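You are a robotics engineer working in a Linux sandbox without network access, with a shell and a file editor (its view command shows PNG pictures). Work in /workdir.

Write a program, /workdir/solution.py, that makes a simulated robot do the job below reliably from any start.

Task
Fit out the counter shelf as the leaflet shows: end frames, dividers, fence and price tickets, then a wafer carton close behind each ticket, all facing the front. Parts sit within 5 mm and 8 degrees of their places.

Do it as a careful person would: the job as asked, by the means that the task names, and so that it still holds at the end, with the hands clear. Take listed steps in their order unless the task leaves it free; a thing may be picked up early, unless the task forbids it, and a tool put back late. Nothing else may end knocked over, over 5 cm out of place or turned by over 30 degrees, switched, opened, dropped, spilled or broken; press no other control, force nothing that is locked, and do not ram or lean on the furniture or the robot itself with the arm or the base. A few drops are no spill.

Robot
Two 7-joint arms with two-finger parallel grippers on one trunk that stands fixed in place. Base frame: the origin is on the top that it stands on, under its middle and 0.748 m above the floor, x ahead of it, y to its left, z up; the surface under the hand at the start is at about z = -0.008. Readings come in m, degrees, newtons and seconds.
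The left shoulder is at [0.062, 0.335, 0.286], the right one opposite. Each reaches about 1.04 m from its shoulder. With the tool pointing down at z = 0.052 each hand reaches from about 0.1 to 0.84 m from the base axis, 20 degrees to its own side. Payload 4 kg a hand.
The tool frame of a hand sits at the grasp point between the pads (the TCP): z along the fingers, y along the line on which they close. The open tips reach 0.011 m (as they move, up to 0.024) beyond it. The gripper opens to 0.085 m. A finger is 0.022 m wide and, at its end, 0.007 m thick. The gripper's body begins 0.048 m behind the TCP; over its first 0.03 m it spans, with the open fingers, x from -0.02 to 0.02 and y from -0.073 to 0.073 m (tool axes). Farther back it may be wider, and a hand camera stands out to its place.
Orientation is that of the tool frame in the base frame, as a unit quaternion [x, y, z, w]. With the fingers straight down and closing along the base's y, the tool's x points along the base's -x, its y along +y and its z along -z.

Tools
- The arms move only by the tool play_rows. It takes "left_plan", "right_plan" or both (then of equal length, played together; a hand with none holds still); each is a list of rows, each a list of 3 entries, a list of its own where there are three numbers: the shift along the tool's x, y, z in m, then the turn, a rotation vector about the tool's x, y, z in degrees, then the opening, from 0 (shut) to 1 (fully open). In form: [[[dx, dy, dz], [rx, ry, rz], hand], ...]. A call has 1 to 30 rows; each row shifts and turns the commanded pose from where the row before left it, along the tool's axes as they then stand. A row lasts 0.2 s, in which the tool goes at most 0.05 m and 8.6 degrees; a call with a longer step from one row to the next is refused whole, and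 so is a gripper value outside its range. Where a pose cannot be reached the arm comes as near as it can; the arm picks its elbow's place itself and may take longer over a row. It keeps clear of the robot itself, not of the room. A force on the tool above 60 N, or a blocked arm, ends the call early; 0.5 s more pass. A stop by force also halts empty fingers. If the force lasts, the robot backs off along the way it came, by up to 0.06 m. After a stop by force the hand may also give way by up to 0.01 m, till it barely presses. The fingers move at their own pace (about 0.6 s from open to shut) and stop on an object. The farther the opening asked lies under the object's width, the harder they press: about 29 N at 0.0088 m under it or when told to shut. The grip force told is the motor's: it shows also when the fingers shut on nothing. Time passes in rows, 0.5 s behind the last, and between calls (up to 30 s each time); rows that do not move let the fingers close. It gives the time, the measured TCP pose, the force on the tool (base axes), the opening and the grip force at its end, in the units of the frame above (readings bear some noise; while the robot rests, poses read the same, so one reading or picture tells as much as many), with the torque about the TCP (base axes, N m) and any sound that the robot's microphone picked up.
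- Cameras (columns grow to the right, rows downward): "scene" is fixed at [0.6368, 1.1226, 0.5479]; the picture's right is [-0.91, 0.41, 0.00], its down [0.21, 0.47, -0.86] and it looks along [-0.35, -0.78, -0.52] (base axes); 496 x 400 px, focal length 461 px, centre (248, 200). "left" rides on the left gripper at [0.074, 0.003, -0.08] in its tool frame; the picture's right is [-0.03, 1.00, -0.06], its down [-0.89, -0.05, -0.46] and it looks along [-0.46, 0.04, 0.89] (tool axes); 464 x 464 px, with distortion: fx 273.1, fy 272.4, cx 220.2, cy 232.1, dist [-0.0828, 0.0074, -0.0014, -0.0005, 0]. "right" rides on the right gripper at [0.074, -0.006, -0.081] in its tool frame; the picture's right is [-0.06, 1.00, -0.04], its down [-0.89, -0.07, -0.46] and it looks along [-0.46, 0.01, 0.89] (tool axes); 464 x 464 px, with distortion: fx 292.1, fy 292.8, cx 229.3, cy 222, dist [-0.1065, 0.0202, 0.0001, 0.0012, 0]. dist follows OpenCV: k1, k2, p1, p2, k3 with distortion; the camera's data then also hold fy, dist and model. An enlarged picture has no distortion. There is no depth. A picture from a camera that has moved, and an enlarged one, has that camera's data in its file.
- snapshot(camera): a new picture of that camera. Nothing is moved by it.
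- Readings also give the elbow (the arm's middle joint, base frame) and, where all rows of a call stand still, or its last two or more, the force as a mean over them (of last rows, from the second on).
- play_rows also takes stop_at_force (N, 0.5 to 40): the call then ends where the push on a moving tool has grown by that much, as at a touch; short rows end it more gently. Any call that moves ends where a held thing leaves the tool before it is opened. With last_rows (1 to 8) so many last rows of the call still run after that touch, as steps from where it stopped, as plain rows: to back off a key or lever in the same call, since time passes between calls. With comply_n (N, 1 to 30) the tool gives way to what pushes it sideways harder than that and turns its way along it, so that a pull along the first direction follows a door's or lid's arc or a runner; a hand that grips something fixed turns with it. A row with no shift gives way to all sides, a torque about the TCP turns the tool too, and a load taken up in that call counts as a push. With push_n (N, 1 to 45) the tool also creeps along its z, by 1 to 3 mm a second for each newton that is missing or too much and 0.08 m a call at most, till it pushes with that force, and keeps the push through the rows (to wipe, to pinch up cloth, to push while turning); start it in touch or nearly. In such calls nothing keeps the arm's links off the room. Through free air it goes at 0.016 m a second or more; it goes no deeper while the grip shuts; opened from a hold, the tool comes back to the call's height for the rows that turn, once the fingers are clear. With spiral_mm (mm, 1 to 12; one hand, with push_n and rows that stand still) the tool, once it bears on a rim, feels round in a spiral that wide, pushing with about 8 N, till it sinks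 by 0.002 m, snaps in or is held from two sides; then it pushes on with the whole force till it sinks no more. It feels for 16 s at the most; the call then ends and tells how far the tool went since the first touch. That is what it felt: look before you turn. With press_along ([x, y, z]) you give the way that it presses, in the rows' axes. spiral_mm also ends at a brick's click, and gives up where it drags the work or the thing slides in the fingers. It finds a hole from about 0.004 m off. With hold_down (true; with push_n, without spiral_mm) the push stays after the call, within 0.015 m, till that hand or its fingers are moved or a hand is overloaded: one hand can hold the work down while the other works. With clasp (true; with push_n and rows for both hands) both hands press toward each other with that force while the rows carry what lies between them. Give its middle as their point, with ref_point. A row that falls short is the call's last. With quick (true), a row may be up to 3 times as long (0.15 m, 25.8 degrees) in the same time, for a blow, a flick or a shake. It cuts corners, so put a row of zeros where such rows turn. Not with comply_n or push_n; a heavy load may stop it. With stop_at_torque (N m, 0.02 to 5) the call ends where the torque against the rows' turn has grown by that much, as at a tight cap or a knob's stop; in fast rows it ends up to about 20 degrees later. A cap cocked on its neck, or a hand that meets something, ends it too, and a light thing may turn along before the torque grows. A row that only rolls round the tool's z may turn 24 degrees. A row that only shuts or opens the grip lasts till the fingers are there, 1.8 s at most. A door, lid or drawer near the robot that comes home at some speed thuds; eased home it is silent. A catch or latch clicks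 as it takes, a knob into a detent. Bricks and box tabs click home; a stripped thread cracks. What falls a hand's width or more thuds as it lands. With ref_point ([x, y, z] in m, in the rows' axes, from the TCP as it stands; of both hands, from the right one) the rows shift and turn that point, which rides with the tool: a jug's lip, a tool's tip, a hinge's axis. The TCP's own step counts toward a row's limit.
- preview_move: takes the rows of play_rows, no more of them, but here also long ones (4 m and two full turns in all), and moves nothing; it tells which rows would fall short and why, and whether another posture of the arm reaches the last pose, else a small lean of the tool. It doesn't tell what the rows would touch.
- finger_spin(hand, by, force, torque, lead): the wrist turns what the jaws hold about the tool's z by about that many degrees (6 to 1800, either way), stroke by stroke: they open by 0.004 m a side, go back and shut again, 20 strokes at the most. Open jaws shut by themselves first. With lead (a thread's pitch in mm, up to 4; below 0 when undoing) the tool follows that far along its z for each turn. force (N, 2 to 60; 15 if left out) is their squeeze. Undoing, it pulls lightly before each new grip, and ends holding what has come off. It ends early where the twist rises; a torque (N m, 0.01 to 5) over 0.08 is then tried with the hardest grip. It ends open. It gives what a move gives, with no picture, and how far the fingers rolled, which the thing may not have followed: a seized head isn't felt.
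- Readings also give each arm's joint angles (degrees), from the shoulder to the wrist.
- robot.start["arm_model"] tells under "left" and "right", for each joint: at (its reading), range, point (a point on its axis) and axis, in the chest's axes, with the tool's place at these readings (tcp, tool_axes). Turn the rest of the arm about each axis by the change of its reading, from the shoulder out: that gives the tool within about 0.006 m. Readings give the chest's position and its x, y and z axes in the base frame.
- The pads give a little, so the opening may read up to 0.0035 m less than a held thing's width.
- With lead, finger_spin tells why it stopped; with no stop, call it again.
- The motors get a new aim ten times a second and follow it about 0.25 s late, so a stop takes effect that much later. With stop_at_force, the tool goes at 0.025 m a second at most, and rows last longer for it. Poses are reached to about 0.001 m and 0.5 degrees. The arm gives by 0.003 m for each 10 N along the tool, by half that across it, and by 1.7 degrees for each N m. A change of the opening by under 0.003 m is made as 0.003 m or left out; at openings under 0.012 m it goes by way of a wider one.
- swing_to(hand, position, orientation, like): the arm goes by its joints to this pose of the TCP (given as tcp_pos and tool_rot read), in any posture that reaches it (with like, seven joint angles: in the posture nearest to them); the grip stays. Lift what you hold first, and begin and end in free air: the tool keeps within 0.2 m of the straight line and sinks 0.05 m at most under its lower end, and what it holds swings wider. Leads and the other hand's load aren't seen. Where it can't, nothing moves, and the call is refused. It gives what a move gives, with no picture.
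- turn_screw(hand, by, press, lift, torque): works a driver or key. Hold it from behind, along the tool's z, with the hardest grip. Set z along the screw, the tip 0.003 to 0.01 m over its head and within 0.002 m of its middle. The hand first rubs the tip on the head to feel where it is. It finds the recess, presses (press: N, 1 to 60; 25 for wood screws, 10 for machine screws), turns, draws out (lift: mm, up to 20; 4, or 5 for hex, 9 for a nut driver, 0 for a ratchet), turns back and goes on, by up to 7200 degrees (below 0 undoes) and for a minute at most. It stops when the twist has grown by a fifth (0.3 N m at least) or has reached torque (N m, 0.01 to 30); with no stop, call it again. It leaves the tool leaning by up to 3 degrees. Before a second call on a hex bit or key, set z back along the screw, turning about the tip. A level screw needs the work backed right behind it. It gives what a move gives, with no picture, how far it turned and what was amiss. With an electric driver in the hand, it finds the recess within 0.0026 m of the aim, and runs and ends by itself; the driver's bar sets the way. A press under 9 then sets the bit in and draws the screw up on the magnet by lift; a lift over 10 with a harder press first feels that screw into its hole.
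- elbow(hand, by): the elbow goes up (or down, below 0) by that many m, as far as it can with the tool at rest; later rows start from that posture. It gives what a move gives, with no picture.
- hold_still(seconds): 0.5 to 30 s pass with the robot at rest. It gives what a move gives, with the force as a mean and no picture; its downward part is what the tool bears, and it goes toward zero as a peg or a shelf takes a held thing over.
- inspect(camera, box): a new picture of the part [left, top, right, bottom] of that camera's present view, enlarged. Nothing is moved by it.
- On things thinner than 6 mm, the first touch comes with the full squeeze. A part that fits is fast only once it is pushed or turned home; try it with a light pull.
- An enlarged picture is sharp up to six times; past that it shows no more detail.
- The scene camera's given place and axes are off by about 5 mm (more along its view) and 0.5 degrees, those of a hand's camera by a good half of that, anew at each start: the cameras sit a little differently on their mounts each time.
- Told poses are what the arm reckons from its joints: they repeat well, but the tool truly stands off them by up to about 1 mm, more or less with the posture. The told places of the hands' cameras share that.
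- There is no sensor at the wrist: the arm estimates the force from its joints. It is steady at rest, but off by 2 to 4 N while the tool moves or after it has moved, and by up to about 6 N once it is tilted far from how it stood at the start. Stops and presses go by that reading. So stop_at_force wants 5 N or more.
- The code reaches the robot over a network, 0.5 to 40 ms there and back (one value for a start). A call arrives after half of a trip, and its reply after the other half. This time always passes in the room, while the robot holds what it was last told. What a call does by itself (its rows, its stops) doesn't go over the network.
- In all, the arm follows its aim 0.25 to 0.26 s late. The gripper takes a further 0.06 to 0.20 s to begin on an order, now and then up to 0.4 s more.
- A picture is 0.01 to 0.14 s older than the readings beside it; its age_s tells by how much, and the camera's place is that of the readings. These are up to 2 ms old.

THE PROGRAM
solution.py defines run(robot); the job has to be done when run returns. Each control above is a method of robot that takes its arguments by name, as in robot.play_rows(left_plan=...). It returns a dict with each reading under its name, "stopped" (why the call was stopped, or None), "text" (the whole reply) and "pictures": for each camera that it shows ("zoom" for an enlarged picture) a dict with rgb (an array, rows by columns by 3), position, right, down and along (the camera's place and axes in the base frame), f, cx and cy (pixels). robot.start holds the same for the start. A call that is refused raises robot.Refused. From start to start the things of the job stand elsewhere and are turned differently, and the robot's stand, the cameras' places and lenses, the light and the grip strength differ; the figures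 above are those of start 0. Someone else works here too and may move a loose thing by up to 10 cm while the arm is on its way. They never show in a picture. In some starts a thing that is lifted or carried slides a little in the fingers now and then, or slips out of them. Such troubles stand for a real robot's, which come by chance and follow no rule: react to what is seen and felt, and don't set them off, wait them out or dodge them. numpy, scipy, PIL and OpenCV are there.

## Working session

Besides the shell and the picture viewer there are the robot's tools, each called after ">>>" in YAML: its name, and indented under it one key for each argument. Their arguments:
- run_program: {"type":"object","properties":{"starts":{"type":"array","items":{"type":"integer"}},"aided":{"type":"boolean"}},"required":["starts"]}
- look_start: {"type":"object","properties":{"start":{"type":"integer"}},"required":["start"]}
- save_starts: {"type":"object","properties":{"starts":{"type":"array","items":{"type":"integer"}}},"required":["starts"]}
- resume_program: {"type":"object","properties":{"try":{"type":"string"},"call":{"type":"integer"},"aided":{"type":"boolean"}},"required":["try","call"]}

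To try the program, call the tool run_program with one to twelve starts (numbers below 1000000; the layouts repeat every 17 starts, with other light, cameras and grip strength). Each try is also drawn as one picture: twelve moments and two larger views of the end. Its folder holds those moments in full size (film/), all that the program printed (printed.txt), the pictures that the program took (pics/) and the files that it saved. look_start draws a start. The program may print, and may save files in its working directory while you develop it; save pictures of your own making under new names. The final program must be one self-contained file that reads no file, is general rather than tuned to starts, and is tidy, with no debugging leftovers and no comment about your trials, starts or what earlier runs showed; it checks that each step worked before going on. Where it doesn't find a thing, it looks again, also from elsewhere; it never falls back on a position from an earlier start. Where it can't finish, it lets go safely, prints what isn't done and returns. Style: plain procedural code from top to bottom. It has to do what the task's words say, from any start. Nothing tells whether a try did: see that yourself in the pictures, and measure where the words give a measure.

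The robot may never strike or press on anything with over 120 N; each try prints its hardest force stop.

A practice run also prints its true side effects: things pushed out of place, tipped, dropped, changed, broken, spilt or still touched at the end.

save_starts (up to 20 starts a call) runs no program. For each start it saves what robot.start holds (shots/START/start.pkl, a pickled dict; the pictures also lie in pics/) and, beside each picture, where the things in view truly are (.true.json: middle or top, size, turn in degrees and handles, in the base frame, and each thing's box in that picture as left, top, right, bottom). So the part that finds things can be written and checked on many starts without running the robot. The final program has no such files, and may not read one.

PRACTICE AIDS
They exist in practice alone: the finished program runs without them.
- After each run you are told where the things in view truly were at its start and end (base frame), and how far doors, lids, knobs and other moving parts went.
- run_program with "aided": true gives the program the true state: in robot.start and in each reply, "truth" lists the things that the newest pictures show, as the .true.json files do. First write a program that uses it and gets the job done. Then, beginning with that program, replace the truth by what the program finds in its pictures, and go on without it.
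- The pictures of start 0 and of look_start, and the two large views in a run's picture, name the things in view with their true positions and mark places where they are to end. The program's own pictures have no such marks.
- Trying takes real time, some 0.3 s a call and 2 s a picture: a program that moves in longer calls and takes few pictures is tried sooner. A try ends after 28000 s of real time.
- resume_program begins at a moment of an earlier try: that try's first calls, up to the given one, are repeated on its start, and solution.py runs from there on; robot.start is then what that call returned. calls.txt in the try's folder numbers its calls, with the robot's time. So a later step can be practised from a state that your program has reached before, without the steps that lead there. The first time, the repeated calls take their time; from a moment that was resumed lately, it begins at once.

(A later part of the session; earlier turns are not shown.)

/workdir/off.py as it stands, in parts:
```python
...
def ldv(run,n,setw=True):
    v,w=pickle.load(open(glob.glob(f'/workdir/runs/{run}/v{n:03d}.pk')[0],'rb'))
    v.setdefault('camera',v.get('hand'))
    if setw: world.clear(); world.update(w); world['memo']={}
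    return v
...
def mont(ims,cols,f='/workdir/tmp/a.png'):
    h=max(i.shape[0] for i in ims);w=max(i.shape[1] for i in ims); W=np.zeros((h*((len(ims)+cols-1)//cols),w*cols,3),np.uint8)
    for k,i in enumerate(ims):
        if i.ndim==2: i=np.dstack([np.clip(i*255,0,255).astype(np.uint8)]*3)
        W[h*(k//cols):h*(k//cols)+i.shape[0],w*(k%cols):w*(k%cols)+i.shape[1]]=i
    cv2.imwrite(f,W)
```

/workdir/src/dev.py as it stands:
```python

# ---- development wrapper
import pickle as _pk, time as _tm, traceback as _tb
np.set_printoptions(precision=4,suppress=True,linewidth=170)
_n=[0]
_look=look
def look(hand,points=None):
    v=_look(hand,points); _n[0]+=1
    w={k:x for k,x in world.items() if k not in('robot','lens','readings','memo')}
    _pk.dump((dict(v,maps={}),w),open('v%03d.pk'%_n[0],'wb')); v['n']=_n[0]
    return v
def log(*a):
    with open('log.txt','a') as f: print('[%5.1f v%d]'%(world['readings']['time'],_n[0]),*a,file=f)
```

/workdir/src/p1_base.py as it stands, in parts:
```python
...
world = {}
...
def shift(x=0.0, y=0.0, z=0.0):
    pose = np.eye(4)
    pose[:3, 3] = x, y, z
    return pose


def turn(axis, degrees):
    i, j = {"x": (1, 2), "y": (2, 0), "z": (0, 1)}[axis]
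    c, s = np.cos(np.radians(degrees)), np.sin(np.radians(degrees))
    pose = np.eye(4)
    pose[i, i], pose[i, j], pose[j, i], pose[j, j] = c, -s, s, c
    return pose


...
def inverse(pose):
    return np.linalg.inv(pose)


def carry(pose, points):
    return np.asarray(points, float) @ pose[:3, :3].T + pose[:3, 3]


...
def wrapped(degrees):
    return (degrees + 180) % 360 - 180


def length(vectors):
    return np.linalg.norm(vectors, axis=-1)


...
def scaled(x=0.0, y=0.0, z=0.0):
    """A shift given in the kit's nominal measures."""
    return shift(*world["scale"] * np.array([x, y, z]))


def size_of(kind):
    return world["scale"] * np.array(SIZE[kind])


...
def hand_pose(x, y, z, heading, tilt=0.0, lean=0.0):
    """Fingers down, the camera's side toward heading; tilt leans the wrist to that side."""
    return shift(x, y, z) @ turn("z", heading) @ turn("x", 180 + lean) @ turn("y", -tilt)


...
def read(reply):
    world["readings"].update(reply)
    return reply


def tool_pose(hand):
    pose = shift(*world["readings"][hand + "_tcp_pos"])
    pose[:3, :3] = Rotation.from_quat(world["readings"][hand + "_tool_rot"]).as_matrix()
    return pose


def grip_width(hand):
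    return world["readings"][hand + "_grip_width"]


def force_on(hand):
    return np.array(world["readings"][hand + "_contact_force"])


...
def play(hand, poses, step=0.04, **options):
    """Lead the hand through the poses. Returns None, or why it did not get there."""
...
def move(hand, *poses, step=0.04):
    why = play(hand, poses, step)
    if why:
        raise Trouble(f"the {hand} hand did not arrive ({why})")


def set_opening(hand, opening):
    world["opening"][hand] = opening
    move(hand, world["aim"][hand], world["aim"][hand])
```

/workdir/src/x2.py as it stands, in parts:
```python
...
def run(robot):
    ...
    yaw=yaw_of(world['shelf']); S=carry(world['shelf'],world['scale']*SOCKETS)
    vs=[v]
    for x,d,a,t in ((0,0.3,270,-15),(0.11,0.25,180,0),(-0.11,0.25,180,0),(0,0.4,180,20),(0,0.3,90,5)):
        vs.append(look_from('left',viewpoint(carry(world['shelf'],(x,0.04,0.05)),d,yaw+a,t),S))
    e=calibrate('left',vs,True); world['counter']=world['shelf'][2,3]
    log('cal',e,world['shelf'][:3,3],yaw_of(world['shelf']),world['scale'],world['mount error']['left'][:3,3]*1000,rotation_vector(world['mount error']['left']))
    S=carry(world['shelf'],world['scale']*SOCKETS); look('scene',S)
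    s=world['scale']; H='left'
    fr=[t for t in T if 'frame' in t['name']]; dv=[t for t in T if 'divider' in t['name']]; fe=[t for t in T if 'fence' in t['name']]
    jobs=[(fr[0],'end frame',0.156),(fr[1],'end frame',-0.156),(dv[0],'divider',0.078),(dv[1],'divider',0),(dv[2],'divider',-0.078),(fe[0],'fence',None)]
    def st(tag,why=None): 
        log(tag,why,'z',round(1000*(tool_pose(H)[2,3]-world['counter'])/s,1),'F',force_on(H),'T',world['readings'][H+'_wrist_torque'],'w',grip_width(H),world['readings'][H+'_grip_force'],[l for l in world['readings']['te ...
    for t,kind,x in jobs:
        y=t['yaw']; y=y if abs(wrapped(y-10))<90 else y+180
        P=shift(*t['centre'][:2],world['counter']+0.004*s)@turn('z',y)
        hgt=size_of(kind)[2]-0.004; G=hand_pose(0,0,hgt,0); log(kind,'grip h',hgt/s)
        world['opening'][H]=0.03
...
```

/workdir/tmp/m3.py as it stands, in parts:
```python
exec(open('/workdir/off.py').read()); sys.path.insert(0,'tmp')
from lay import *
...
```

>>> run_program:
  starts: [0,8]
  aided: true

```text
start 0: the program ran to its end; ended at 269 s after 289 calls; force stops 0; side effects: none; picture: runs/009_start0/film.png
truly, at the start (base frame, m): counter shelf middle [0.319, 0.304, 0.066], turned -134.0 degrees; wire fence middle [0.542, 0.602, 0.024], turned -40.0 degrees; tall end frame middle [0.57, 0.453, 0.045], turned -130.0 degrees; tall end frame middle [0.526, 0.49, 0.045], turned -130.0 degrees; low wire divider middle [0.48, 0.53, 0.026], turned -130.0 degrees; low wire divider middle [0.435, 0.568, 0.026], turned -130.0 degrees; low wire divider middle [0.391, 0.605, 0.026], turned -130.0 degrees; raspberry wafer carton middle [0.073, 0.087, 0.056], turned 48.0 degrees; yellow price ticket middle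 [0.085, 0.194, 0.02], turned 48.0 degrees; honey wafer carton middle [0.119, 0.045, 0.056], turned 48.0 degrees; green price ticket middle [0.027, 0.129, 0.02], turned 48.0 degrees; pandan wafer carton middle [0.178, 0.109, 0.056], turned -132.0 degrees; purple price ticket middle [0.053, 0.223, 0.02], turned 48.0 degrees; taro wafer carton middle [0.131, 0.151, 0.056], turned -133.0 degrees; counter shelf leaflet middle [0.561, 0.068, 0.125], turned -147.0 degrees; drilled block middle [0.496, 0.548, 0.001], turned -130.0 degrees
truly, at the end (base frame, m): counter shelf middle [0.318, 0.304, 0.066], turned -134.0 degrees; wire fence middle [0.28, 0.342, 0.05], turned 46.0 degrees; tall end frame middle [0.223, 0.183, 0.07], turned 136.0 degrees; tall end frame middle [0.435, 0.399, 0.07], turned 136.0 degrees; low wire divider middle [0.278, 0.239, 0.051], turned 136.0 degrees; low wire divider middle [0.33, 0.292, 0.051], turned 136.0 degrees; low wire divider middle [0.383, 0.346, 0.051], turned 136.0 degrees; raspberry wafer carton middle [0.073, 0.087, 0.056], turned 48.0 degrees; yellow price ticket middle [0.085, 0.194, 0.02], turned 48.0 degrees; honey wafer carton middle [0.119, 0.045, 0.056], turned 48.0 degrees; green price ticket middle [0.027, 0.129, 0.02], turned 48.0 degrees; pandan wafer carton middle [0.178, 0.109, 0.056], turned -132.0 degrees; purple price ticket middle [0.053, 0.223, 0.02], turned 48.0 degrees; taro wafer carton middle [0.131, 0.151, 0.056], turned -133.0 degrees; delivery insert middle [0.091, 0.129, 0.002], turned -132.0 degrees; drilled block middle [0.495, 0.548, 0.001], turned -130.0 degrees

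start 8: the program ran to its end; ended at 250 s after 289 calls; force stops 0; side effects: none; picture: runs/009_start8/film.png
truly, at the start (base frame, m): counter shelf middle [0.366, 0.354, 0.071], turned -138.0 degrees; wire fence middle [0.672, 0.557, 0.028], turned -53.0 degrees; tall end frame middle [0.666, 0.401, 0.049], turned -143.0 degrees; tall end frame middle [0.63, 0.448, 0.049], turned -143.0 degrees; low wire divider middle [0.593, 0.496, 0.029], turned -143.0 degrees; low wire divider middle [0.558, 0.542, 0.029], turned -143.0 degrees; low wire divider middle [0.522, 0.59, 0.029], turned -143.0 degrees; raspberry wafer carton middle [0.138, 0.125, 0.06], turned 41.0 degrees; honey wafer carton middle [0.18, 0.077, 0.06], turned -139.0 degrees; pandan wafer carton middle [0.204, 0.183, 0.06], turned -139.0 degrees; taro wafer carton middle [0.246, 0.135, 0.06], turned 41.0 degrees; drilled block middle [0.612, 0.512, 0.004], turned -143.0 degrees; delivery insert middle [0.161, 0.165, 0.005], turned -139.0 degrees; counter shelf leaflet middle [0.712, 0.13, 0.128], turned -147.0 degrees
truly, at the end (base frame, m): counter shelf middle [0.366, 0.354, 0.071], turned -138.0 degrees; wire fence middle [0.329, 0.395, 0.054], turned 42.0 degrees; tall end frame middle [0.265, 0.238, 0.075], turned 132.0 degrees; tall end frame middle [0.493, 0.444, 0.075], turned 132.0 degrees; low wire divider middle [0.321, 0.289, 0.055], turned 132.0 degrees; low wire divider middle [0.377, 0.339, 0.055], turned 132.0 degrees; low wire divider middle [0.434, 0.391, 0.055], turned 132.0 degrees; red price ticket middle [0.162, 0.231, 0.023], turned 41.0 degrees; raspberry wafer carton middle [0.138, 0.125, 0.06], turned 41.0 degrees; yellow price ticket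 middle [0.133, 0.265, 0.023], turned 41.0 degrees; honey wafer carton middle [0.18, 0.077, 0.06], turned -139.0 degrees; green price ticket middle [0.095, 0.173, 0.023], turned 41.0 degrees; pandan wafer carton middle [0.204, 0.183, 0.06], turned -139.0 degrees; purple price ticket middle [0.066, 0.206, 0.023], turned 41.0 degrees; taro wafer carton middle [0.246, 0.135, 0.06], turned 41.0 degrees; delivery insert middle [0.161, 0.165, 0.005], turned -139.0 degrees
```

```bash
cd /workdir; sed -n 2,48p runs/009_start0/log.txt | cut -c1-190; tail -22 runs/009_start8/log.txt | cut -c1-190
```

```text
[ 24.6 v9] cal 0.0336768883947643 [ 0.2957  0.3256 -0.0079] -134.3863785139575 0.9624714244546494 [-0.407  -0.8323 -2.8582] [ 0.1428  0.047  -0.113 ]
[ 24.6 v10] end frame grip h 0.09784403245814131
[ 33.9 v12] down None z 102.6 F [ 0.3 -0.9  0.6] T [0.14, 0.15, 0.12] w 0.0296 0.0 ["left joints allow a turn about the tool's z of: [260.0, -190.0]"]
[ 36.2 v12] shut None z 102.5 F [-1.3  0.   0.8] T [0.21, 0.06, 0.07] w 0.0037 24.3 []
[ 38.5 v12] lift None z 127.5 F [ 1.6  0.3 -1.4] T [-0.02, 0.35, -0.03] w 0.0037 24.4 ["left joints allow a turn about the tool's z of: [250.0, -190.0]"]
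[ 40.2 v12] up None z 300.3 F [-1.6 -0.4 -0.6] T [0.03, -0.04, 0.07] w 0.0037 24.1 ["left joints allow a turn about the tool's z of: [220.0, -180.0]"]
[ 45.4 v14] over None z 159.3 F [-0.2 -1.1 -1. ] T [0.0, 0.13, -0.01] w 0.0037 24.9 ["left joints allow a turn about the tool's z of: [170.0, -190.0]"]
[ 47.4 v16] hover None z 153.4 F [ 0.6 -0.2  0.4] T [0.07, 0.18, 0.05] w 0.0037 25.1 ["left joints allow a turn about the tool's z of: [170.0, -190.0]"]
[ 49.2 v18] in 1 foot 50.8 None z 148.6 F [ 0.2  0.1 -0.1] T [-0.11, 0.11, 0.07] w 0.0037 24.6 ["left joints allow a turn about the tool's z of: [170.0, -190.0]"]
[ 49.9 v18] in 2 foot 48.3 None z 146.1 F [-0.8 -0.1  0. ] T [0.01, -0.03, 0.03] w 0.0037 24.9 ["left joints allow a turn about the tool's z of: [170.0, -190.0]"]
[ 50.7 v18] in 3 foot 46.8 None z 144.7 F [ 0.9  0.4 -0.1] T [-0.15, 0.23, 0.1] w 0.0037 24.6 ["left joints allow a turn about the tool's z of: [180.0, -260.0]"]
[ 51.4 v18] in 4 foot 44.4 None z 142.3 F [0.3 0.2 0.1] T [-0.03, 0.11, 0.06] w 0.0037 24.2 ["left joints allow a turn about the tool's z of: [180.0, -260.0]"]
[ 52.1 v18] in 5 foot 41.8 None z 139.7 F [ 2.2 -1.9 -0.1] T [0.28, 0.26, 0.07] w 0.0037 24.6 ["left joints allow a turn about the tool's z of: [280.0, -260.0]"]
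[ 52.9 v18] in 6 foot 40.5 None z 138.3 F [0.4 1.  0.9] T [-0.26, -0.01, 0.03] w 0.0037 24.7 ["left joints allow a turn about the tool's z of: [280.0, -260.0]"]
[ 53.6 v18] in 7 foot 38.2 None z 136.0 F [ 1.5  0.1 -0.1] T [-0.09, 0.25, 0.06] w 0.0037 24.9 ["left joints allow a turn about the tool's z of: [280.0, -260.0]"]
[ 54.3 v18] in 8 foot 35.8 None z 133.6 F [ 0.2  0.6 -0.3] T [-0.12, 0.08, 0.12] w 0.0037 24.3 ["left joints allow a turn about the tool's z of: [280.0, -260.0]"]
[ 55.0 v18] in 9 foot 34.0 None z 131.9 F [-0.8 -1.3  0.6] T [0.24, -0.04, 0.1] w 0.0037 24.6 ["left joints allow a turn about the tool's z of: [280.0, -260.0]"]
[ 55.8 v18] in 10 foot 31.8 None z 129.6 F [-0.3 -0.4  2. ] T [0.01, 0.02, 0.12] w 0.0037 24.3 ["left joints allow a turn about the tool's z of: [280.0, -260.0]"]
[ 56.5 v18] in 11 foot 30.6 None z 128.5 F [ 0.  -0.1  0.2] T [0.0, 0.11, 0.08] w 0.0037 24.6 ["left joints allow a turn about the tool's z of: [280.0, -260.0]"]
[ 57.2 v18] in 12 foot 30.6 None z 128.5 F [-2.2  2.   9.9] T [-0.15, -0.04, 0.09] w 0.0037 24.6 ["left joints allow a turn about the tool's z of: [280.0, -260.0]"]
[ 58.0 v18] in 13 foot 30.5 None z 128.3 F [-2.1  1.7 12.2] T [-0.13, -0.05, 0.07] w 0.0037 24.1 ["left joints allow a turn about the tool's z of: [280.0, -260.0]"]
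[ 58.7 v18] in 14 foot 30.5 None z 128.3 F [-2.7  2.2 19.3] T [0.07, 0.21, 0.08] w 0.0037 24.7 ["left joints allow a turn about the tool's z of: [280.0, -260.0]"]
[ 61.4 v19] open None z 128.3 F [-1.4 -1.5  0.6] T [0.12, -0.17, 0.1] w 0.0129 0.1 []
[ 65.7 v21] end frame grip h 0.09784403245814131
[ 74.0 v23] down None z 102.2 F [-1.8  0.1  0.6] T [-0.07, -0.24, 0.03] w 0.0299 0.0 ["left joints allow a turn about the tool's z of: [260.0, -200.0]"]
[ 76.3 v23] shut None z 102.1 F [-2.2  0.9  0.2] T [0.05, -0.09, 0.0] w 0.0037 24.2 []
[ 78.6 v23] lift None z 128.5 F [ 0.3  0.  -0.9] T [-0.03, 0.14, 0.08] w 0.0037 24.8 ["left joints allow a turn about the tool's z of: [260.0, -200.0]"]
[ 80.3 v23] up None z 299.9 F [ 0.9 -1.3 -1.3] T [0.21, 0.26, 0.08] w 0.0037 24.3 ["left joints allow a turn about the tool's z of: [210.0, -190.0]"]
[ 85.3 v25] over None z 158.7 F [-1.   0.4 -0.5] T [-0.1, -0.08, 0.08] w 0.0037 24.3 ["left joints allow a turn about the tool's z of: [190.0, -300.0]"]
[ 87.2 v27] hover None z 153.9 F [ 0.3  0.1 -0.2] T [0.06, 0.07, 0.01] w 0.0037 24.6 ["left joints allow a turn about the tool's z of: [190.0, -300.0]"]
[ 89.0 v29] in 1 foot 50.9 None z 148.7 F [ 0.2 -0.8 -1.1] T [0.02, 0.11, 0.11] w 0.0037 24.5 ["left joints allow a turn about the tool's z of: [190.0, -300.0]"]
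[ 89.7 v29] in 2 foot 48.4 None z 146.2 F [-1.4  0.6 -0.1] T [-0.16, -0.12, 0.12] w 0.0037 24.6 ["left joints allow a turn about the tool's z of: [190.0, -300.0]"]
[ 90.5 v29] in 3 foot 46.4 None z 144.2 F [-0.5 -1.   1.6] T [-0.07, -0.08, 0.12] w 0.0037 24.2 ["left joints allow a turn about the tool's z of: [190.0, -300.0]"]
[ 91.2 v29] in 4 foot 45.5 None z 143.3 F [-0.2 -1.4  2.4] T [0.07, -0.12, -0.01] w 0.0037 24.5 ["left joints allow a turn about the tool's z of: [190.0, -300.0]"]
[ 91.9 v29] in 5 foot 43.1 None z 140.9 F [ 1.8 -1.1  1.1] T [-0.28, -0.23, 0.03] w 0.0037 24.1 ["left joints allow a turn about the tool's z of: [190.0, -300.0]"]
[ 92.7 v29] in 6 foot 40.8 None z 138.6 F [ 2.3 -1.8  1.4] T [-0.11, -0.19, 0.02] w 0.0037 24.3 ["left joints allow a turn about the tool's z of: [190.0, -300.0]"]
[ 93.4 v29] in 7 foot 38.8 None z 136.7 F [ 0.6 -2.9  1.6] T [0.03, -0.36, 0.08] w 0.0037 24.3 ["left joints allow a turn about the tool's z of: [190.0, -300.0]"]
[ 94.1 v29] in 8 foot 36.6 None z 134.5 F [ 2.6 -3.1  2.2] T [0.2, -0.1, 0.05] w 0.0037 24.2 ["left joints allow a turn about the tool's z of: [190.0, -300.0]"]
[ 94.9 v29] in 9 foot 34.2 None z 132.1 F [ 2.7 -2.2  1.3] T [0.07, 0.07, 0.09] w 0.0037 24.4 ["left joints allow a turn about the tool's z of: [190.0, -300.0]"]
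[ 95.6 v29] in 10 foot 32.3 None z 130.1 F [ 3.1 -2.3  1. ] T [0.08, 0.03, 0.07] w 0.0037 24.8 ["left joints allow a turn about the tool's z of: [190.0, -300.0]"]
[ 96.3 v29] in 11 foot 30.7 None z 128.6 F [ 3.6 -2.1  2.9] T [0.04, 0.24, 0.05] w 0.0037 24.7 ["left joints allow a turn about the tool's z of: [190.0, -300.0]"]
[ 97.1 v29] in 12 foot 30.5 None z 128.3 F [ 2.1 -2.5  7.9] T [0.13, 0.28, 0.05] w 0.0037 24.8 ["left joints allow a turn about the tool's z of: [190.0, -300.0]"]
[ 97.8 v29] in 13 foot 30.4 None z 128.2 F [ 2.5 -2.6 10.2] T [0.18, 0.5, 0.02] w 0.0037 24.1 ["left joints allow a turn about the tool's z of: [190.0, -300.0]"]
[ 98.5 v29] in 14 foot 30.4 None z 128.2 F [ 1.2 -2.3 14.8] T [0.08, 0.44, -0.01] w 0.0037 24.8 ["left joints allow a turn about the tool's z of: [190.0, -300.0]"]
[101.1 v30] open None z 128.3 F [ 0.8  0.4 -0.1] T [-0.01, 0.18, 0.13] w 0.0129 0.1 []
[105.7 v32] divider grip h 0.057844032458141334
[113.9 v34] down None z 61.7 F [ 1.2 -0.6  0.4] T [0.07, 0.23, 0.03] w 0.0299 0.1 ["left joints allow a turn about the tool's z of: [250.0, -210.0]"]
[218.4 v67] down None z 59.2 F [0.9 0.  0.6] T [0.07, 0.18, 0.25] w 0.03 0.0 ["left joints allow a turn about the tool's z of: [120.0, -270.0]"]
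[220.7 v67] shut None z 59.2 F [0.8 0.  1.3] T [-0.06, 0.28, 0.31] w 0.004 20.2 []
[222.2 v67] lift None z 84.4 F [ 1.8 -0.1 -1.4] T [0.02, 0.22, 0.02] w 0.004 20.0 ["left joints allow a turn about the tool's z of: [110.0, -270.0]"]
[223.8 v67] up None z 251.6 F [ 0.9  1.  -2.3] T [-0.18, 0.06, 0.08] w 0.004 20.3 ["left joints allow a turn about the tool's z of: [110.0, -260.0]"]
[228.9 v69] over None z 114.5 F [-0.1  0.1 -0.6] T [0.03, -0.07, 0.09] w 0.004 20.5 ["left joints allow a turn about the tool's z of: [300.0, -250.0]"]
[230.7 v71] hover None z 110.0 F [ 0.5  1.  -1.7] T [-0.16, 0.13, 0.16] w 0.004 20.5 ["left joints allow a turn about the tool's z of: [300.0, -240.0]"]
[232.4 v73] in 1 foot 50.0 None z 104.9 F [ 0.2 -0.1 -1.3] T [-0.02, 0.0, 0.29] w 0.004 20.8 ["left joints allow a turn about the tool's z of: [300.0, -240.0]"]
[233.2 v73] in 2 foot 47.5 None z 102.5 F [ 0.6 -0.4 -0.9] T [0.02, 0.04, 0.27] w 0.004 20.9 ["left joints allow a turn about the tool's z of: [300.0, -230.0]"]
[233.9 v73] in 3 foot 45.9 None z 100.9 F [ 0.7 -0.4 -1.3] T [0.03, 0.09, 0.25] w 0.004 20.1 ["left joints allow a turn about the tool's z of: [300.0, -230.0]"]
[234.6 v73] in 4 foot 44.3 None z 99.2 F [ 0.4  0.3 -1.3] T [-0.06, 0.08, 0.27] w 0.004 20.1 ["left joints allow a turn about the tool's z of: [290.0, -230.0]"]
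[235.3 v73] in 5 foot 41.3 None z 96.3 F [ 0.3  0.8 -1. ] T [-0.16, 0.04, 0.21] w 0.004 20.4 ["left joints allow a turn about the tool's z of: [290.0, -230.0]"]
[236.0 v73] in 6 foot 40.1 None z 95.1 F [ 0.5  0.8 -0.4] T [-0.19, 0.05, 0.26] w 0.004 20.3 ["left joints allow a turn about the tool's z of: [290.0, -230.0]"]
[236.7 v73] in 7 foot 37.7 None z 92.6 F [-0.4  0.3 -1.8] T [-0.15, -0.12, 0.24] w 0.004 20.5 ["left joints allow a turn about the tool's z of: [280.0, -230.0]"]
[237.5 v73] in 8 foot 35.4 None z 90.3 F [-0.8  0.  -1.3] T [-0.12, -0.14, 0.24] w 0.004 20.1 ["left joints allow a turn about the tool's z of: [280.0, -230.0]"]
[238.2 v73] in 9 foot 34.0 None z 89.0 F [-0.4  0.  -0.5] T [-0.13, -0.06, 0.18] w 0.004 20.2 ["left joints allow a turn about the tool's z of: [280.0, -230.0]"]
[238.9 v73] in 10 foot 31.2 None z 86.1 F [ 1.1  0.5 -0.7] T [-0.16, 0.03, 0.21] w 0.004 20.3 ["left joints allow a turn about the tool's z of: [280.0, -230.0]"]
[239.6 v73] in 11 foot 30.4 None z 85.3 F [-1.3 -1.8  0.5] T [-0.03, -0.13, 0.18] w 0.004 20.3 ["left joints allow a turn about the tool's z of: [280.0, -230.0]"]
[240.3 v73] in 12 foot 30.3 None z 85.2 F [-1.2 -1.   5.9] T [-0.03, -0.04, 0.18] w 0.004 20.8 ["left joints allow a turn about the tool's z of: [280.0, -230.0]"]
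[241.1 v73] in 13 foot 30.3 None z 85.2 F [-2.2 -1.  11.6] T [-0.07, -0.02, 0.19] w 0.004 19.8 ["left joints allow a turn about the tool's z of: [280.0, -230.0]"]
[241.8 v73] in 14 foot 30.3 None z 85.2 F [-3.1 -1.  17.4] T [-0.14, 0.07, 0.18] w 0.004 19.9 ["left joints allow a turn about the tool's z of: [280.0, -230.0]"]
[244.9 v74] open None z 85.1 F [0.3 0.8 0.2] T [-0.2, -0.09, 0.17] w 0.0127 0.1 []
[249.6 v76] real 326.8960123062134
```

View /workdir/runs/009_start0/film.png

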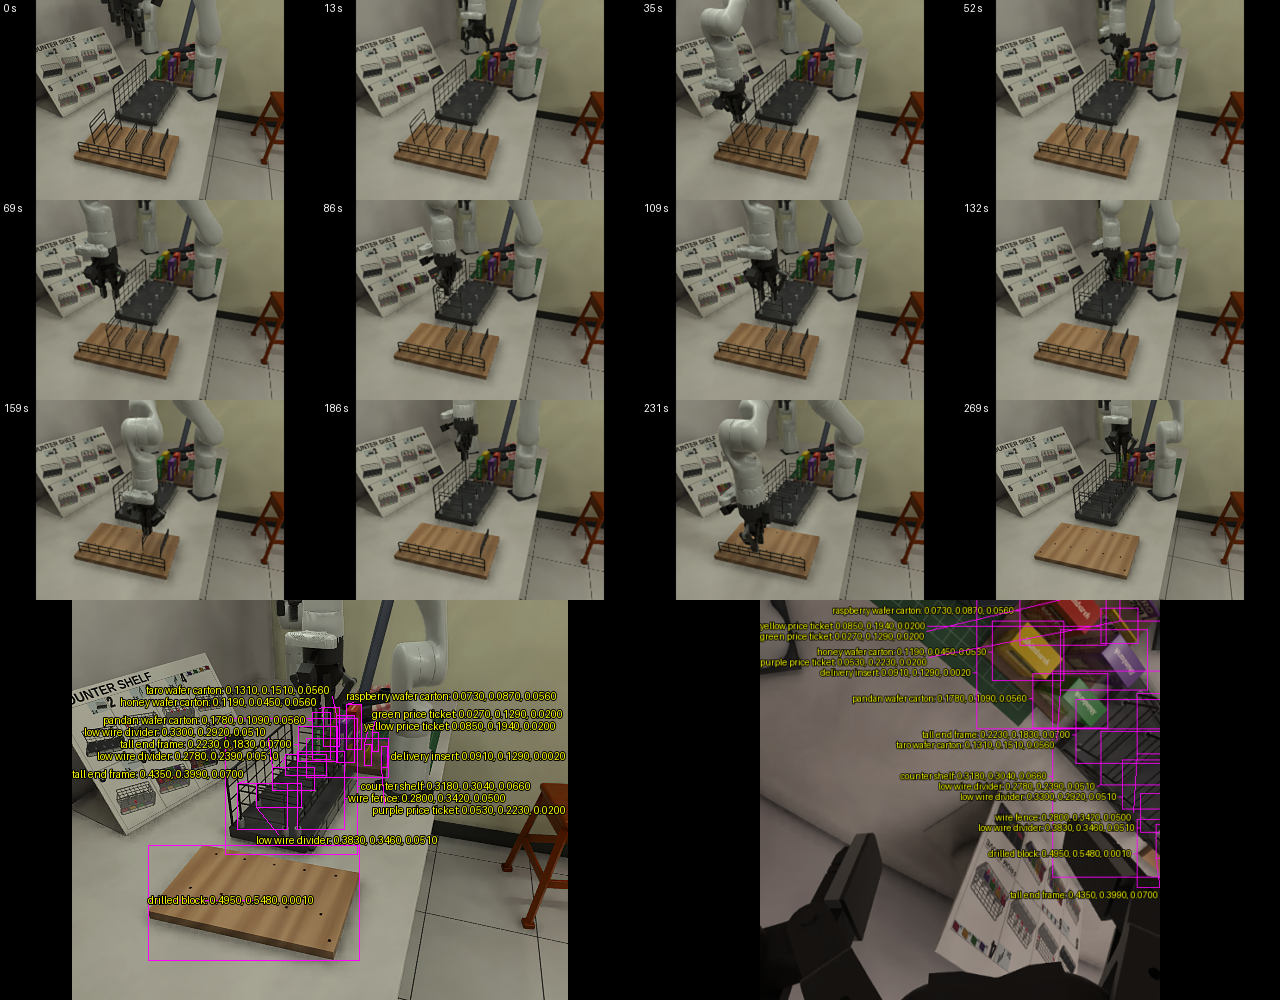

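```bash
cd /workdir; cat > tmp/v1.py <<'E'
exec(open('/workdir/off.py').read())
ims=[]
run=sys.argv[1]
for n in sys.argv[3:]:
    v=ldv(run,int(n)); im=v['rgb'][:,:,::-1].copy(); cv2.putText(im,n,(4,14),0,0.5,(0,255,255),1); ims.append(im)
mont(ims,int(sys.argv[2]))
E
python3 tmp/v1.py 009_start0 4 10 11 13 14 15 16 17 21 48 49 70 71
```

```text
(no output)
```

View /workdir/tmp/a.png

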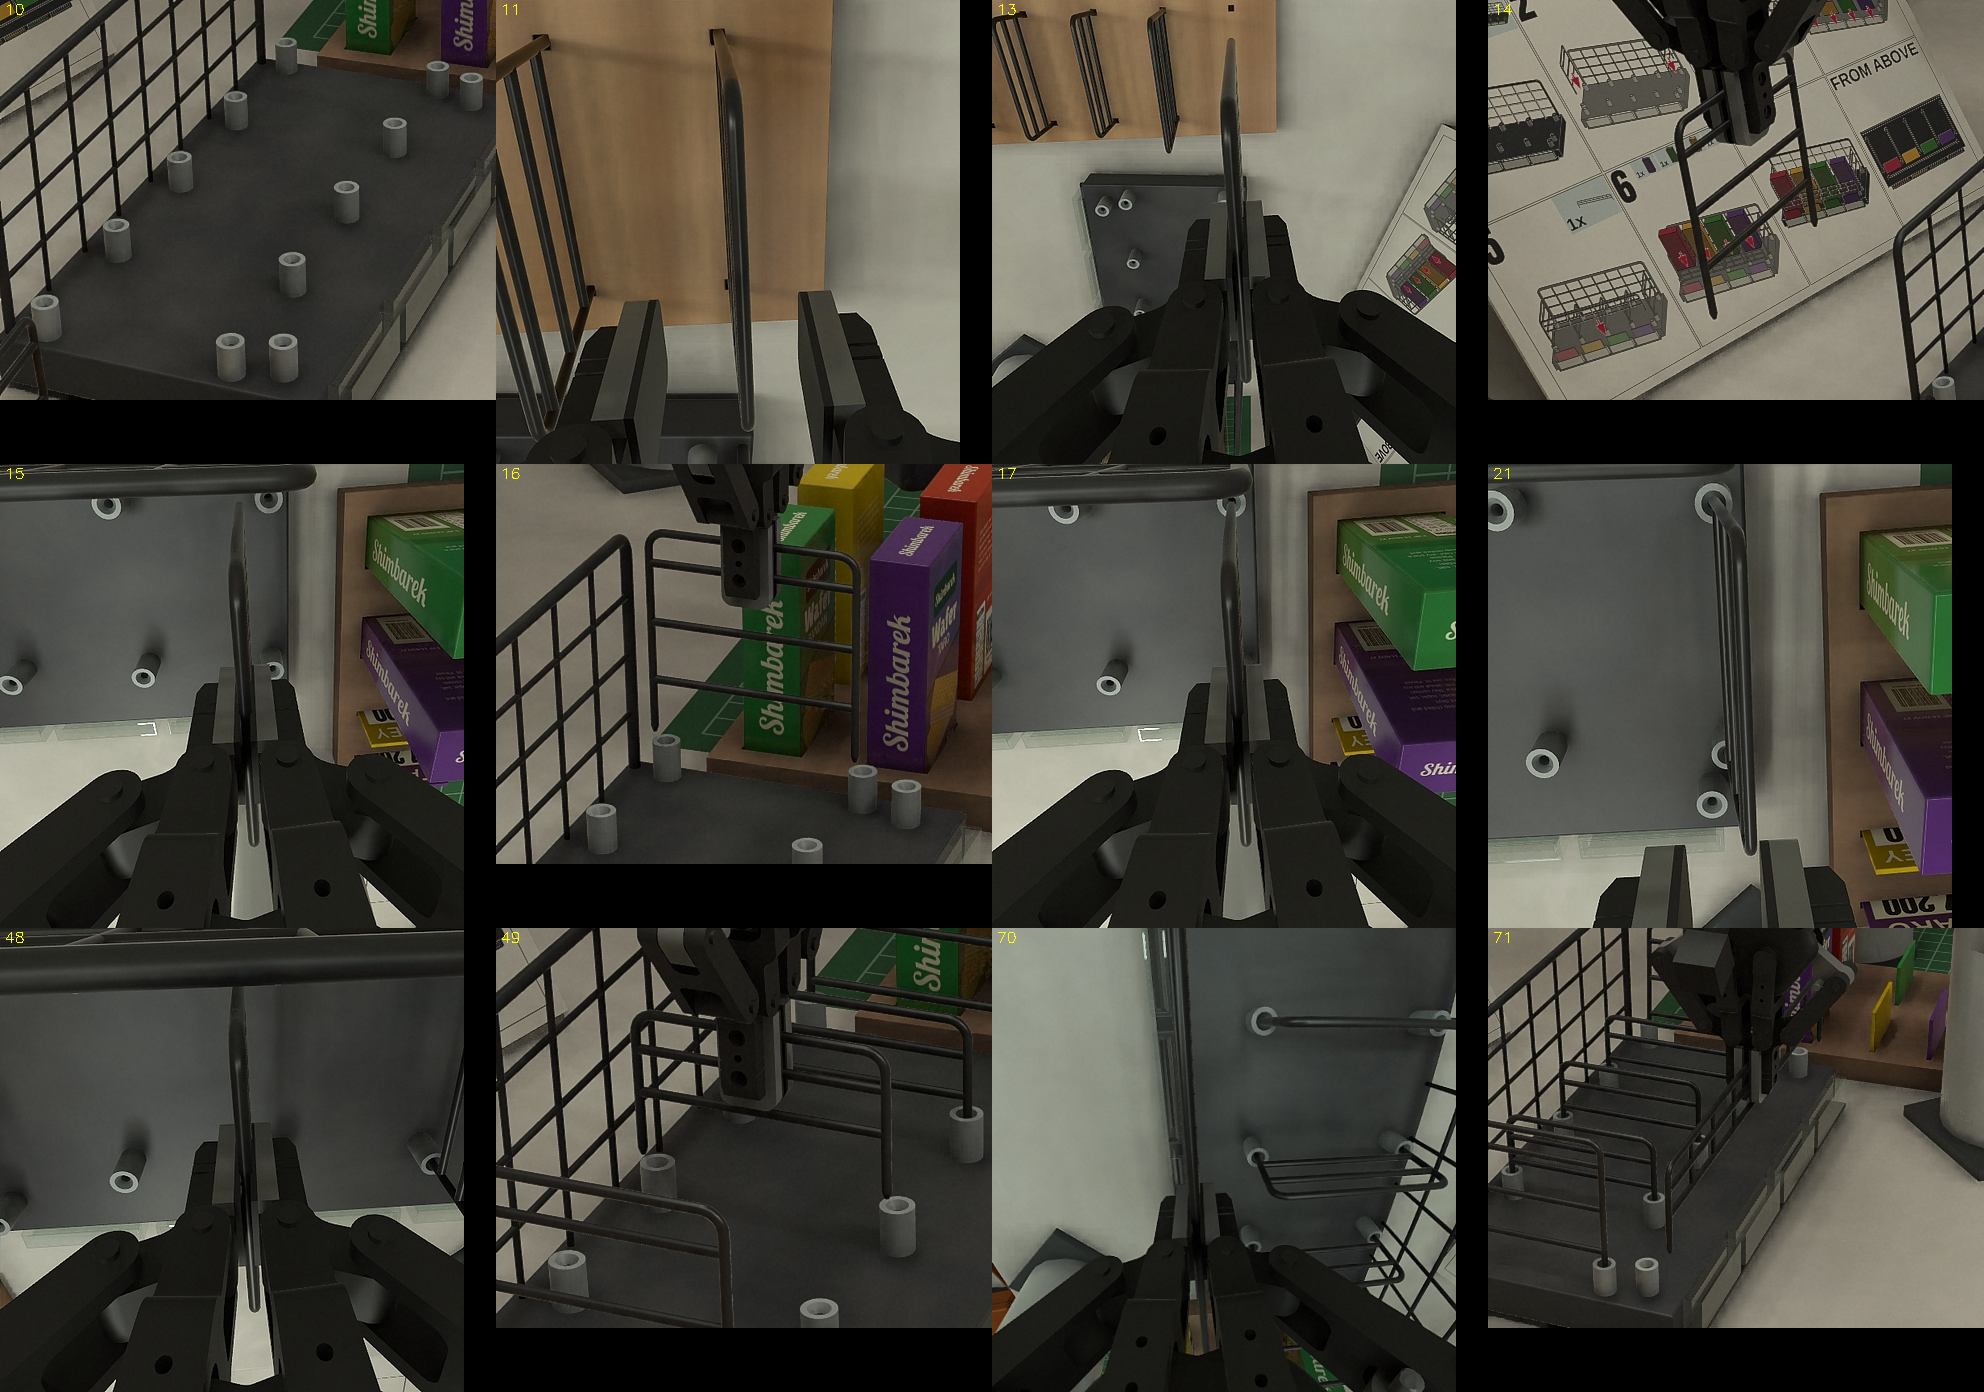

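```bash
cd /workdir; head -1 runs/009_start0/log.txt | cut -c1-300; python3 - <<'E'
s=open('/workdir/src/x2.py').read()
a=s.index("    fr=[t for t in T")
s=s[:a]+'''    def truth(cam='scene'):
        r=robot.snapshot(camera=cam); T=r['truth']; return T.get('things',T) if isinstance(T,dict) else T
    known={}
    def watch(tag,T):
        for t in T:
            if any(k in t['name'] for k in('frame','divider','fence')): continue
            o=known.get(t['name'])
            if o and (length(np.array(o['centre'])-t['centre'])>0.003 or abs(o['yaw']-t['yaw'])>2): log('MOVED',tag,t['name'],o['centre'],t['centre'],o['yaw'],t['yaw'])
            known[t['name']]=t
    watch('0',T)
    jobs=[('end frame',0.156),('end frame',-0.156),('divider',0.078),('divider',0),('divider',-0.078),('fence',None)]
    def st(tag,why=None,force=False): 
        extra=[l for l in world['readings']['text'].split('\\n') if not l.startswith(('left','right','chest','time'))]
        if why or extra or force: log(tag,why,'foot',round(1000*(tool_pose(H)[2,3]-hgt-world['counter'])/s,1),'F',force_on(H),'w',grip_width(H),world['readings'][H+'_grip_force'],extra)
    for kind,x in jobs:
        move(H,hand_pose(0.45,0.45,0.3,40)); T=truth(H); watch('a',T)
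        c=[t for t in T if kind in t['name'] and t['foot_top_z'][0]<0.012 and t['tilt']<10]
        if not c: log('none',kind); continue
        t=c[0]
        y=t['yaw']; y=y if abs(wrapped(y-10))<90 else y+180
        P=shift(*t['centre'][:2],world['counter']+0.004*s)@turn('z',y)
        hgt=size_of(kind)[2]-0.004; G=hand_pose(0,0,hgt,0); log(kind)
        def inhand(tag):
            T=truth(); watch(tag,T); c=[t for t in T if kind in t['name']]
            if not c: c=[t for t in truth(H) if kind in t['name']]
            if not c: return log(tag,'unseen')
            M=tool_pose(H)@inverse(G)@shift(z=size_of(kind)[2]/2)
            t=min(c,key=lambda t:length(M[:3,3]-t['centre'])); d=carry(inverse(M),t['centre'])*1000
            if length(d)>2.3 or t['tilt']>1: log('  ',tag,d.round(1),'tilt',t['tilt'],'yaw',t['yaw'],t['centre'],grip_width(H))
        world['opening'][H]=0.03
        move(H,shift(z=0.2-hgt)@P@G,shift(z=0.04)@P@G)
        st('down',play(H,[P@G],stop_at_force=8))
        set_opening(H,0); st('shut')
        st('lift',play(H,[shift(z=0.025)@P@G],step=0.006)); inhand('lift')
        st('up',play(H,[shift(z=0.19)@P@G]))
        Q=world['shelf']@(scaled(x,0.05,0.05)@turn('z',90) if x is not None else scaled(0,-0.024,0.05)@turn('z',180))
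        st('over',play(H,[shift(z=0.14)@Q@G,shift(z=0.015)@Q@G])); inhand('hover')
        st('in',play(H,[shift(z=-0.025)@Q@G],step=0.003,stop_at_force=8),True); inhand('in')
        set_opening(H,0.013)
        play(H,[shift(z=0.04)@world['aim'][H]],step=0.01)
        p=world['aim'][H].copy(); p[2,3]=0.25; move(H,p)
    log('real',_tm.time()-t0)
'''
open('/workdir/src/x3.py','w').write(s)
E
cd src; cat p1_base.py p2_vision.py dev.py x3.py > ../solution.py
```

```text
[  0.0 v3] [{'name': 'counter shelf', 'centre': [0.319, 0.304, 0.066], 'size': [0.324, 0.177, 0.149], 'yaw': -134.0, 'tilt': 0, 'foot_top_z': [-0.008, 0.141]}, {'name': 'wire fence', 'centre': [0.542, 0.602, 0.024], 'size': [0.289, 0.004, 0.057], 'yaw': -40.0, 'tilt': 2, 'foot_top_z': [-0.004, 0.053
```

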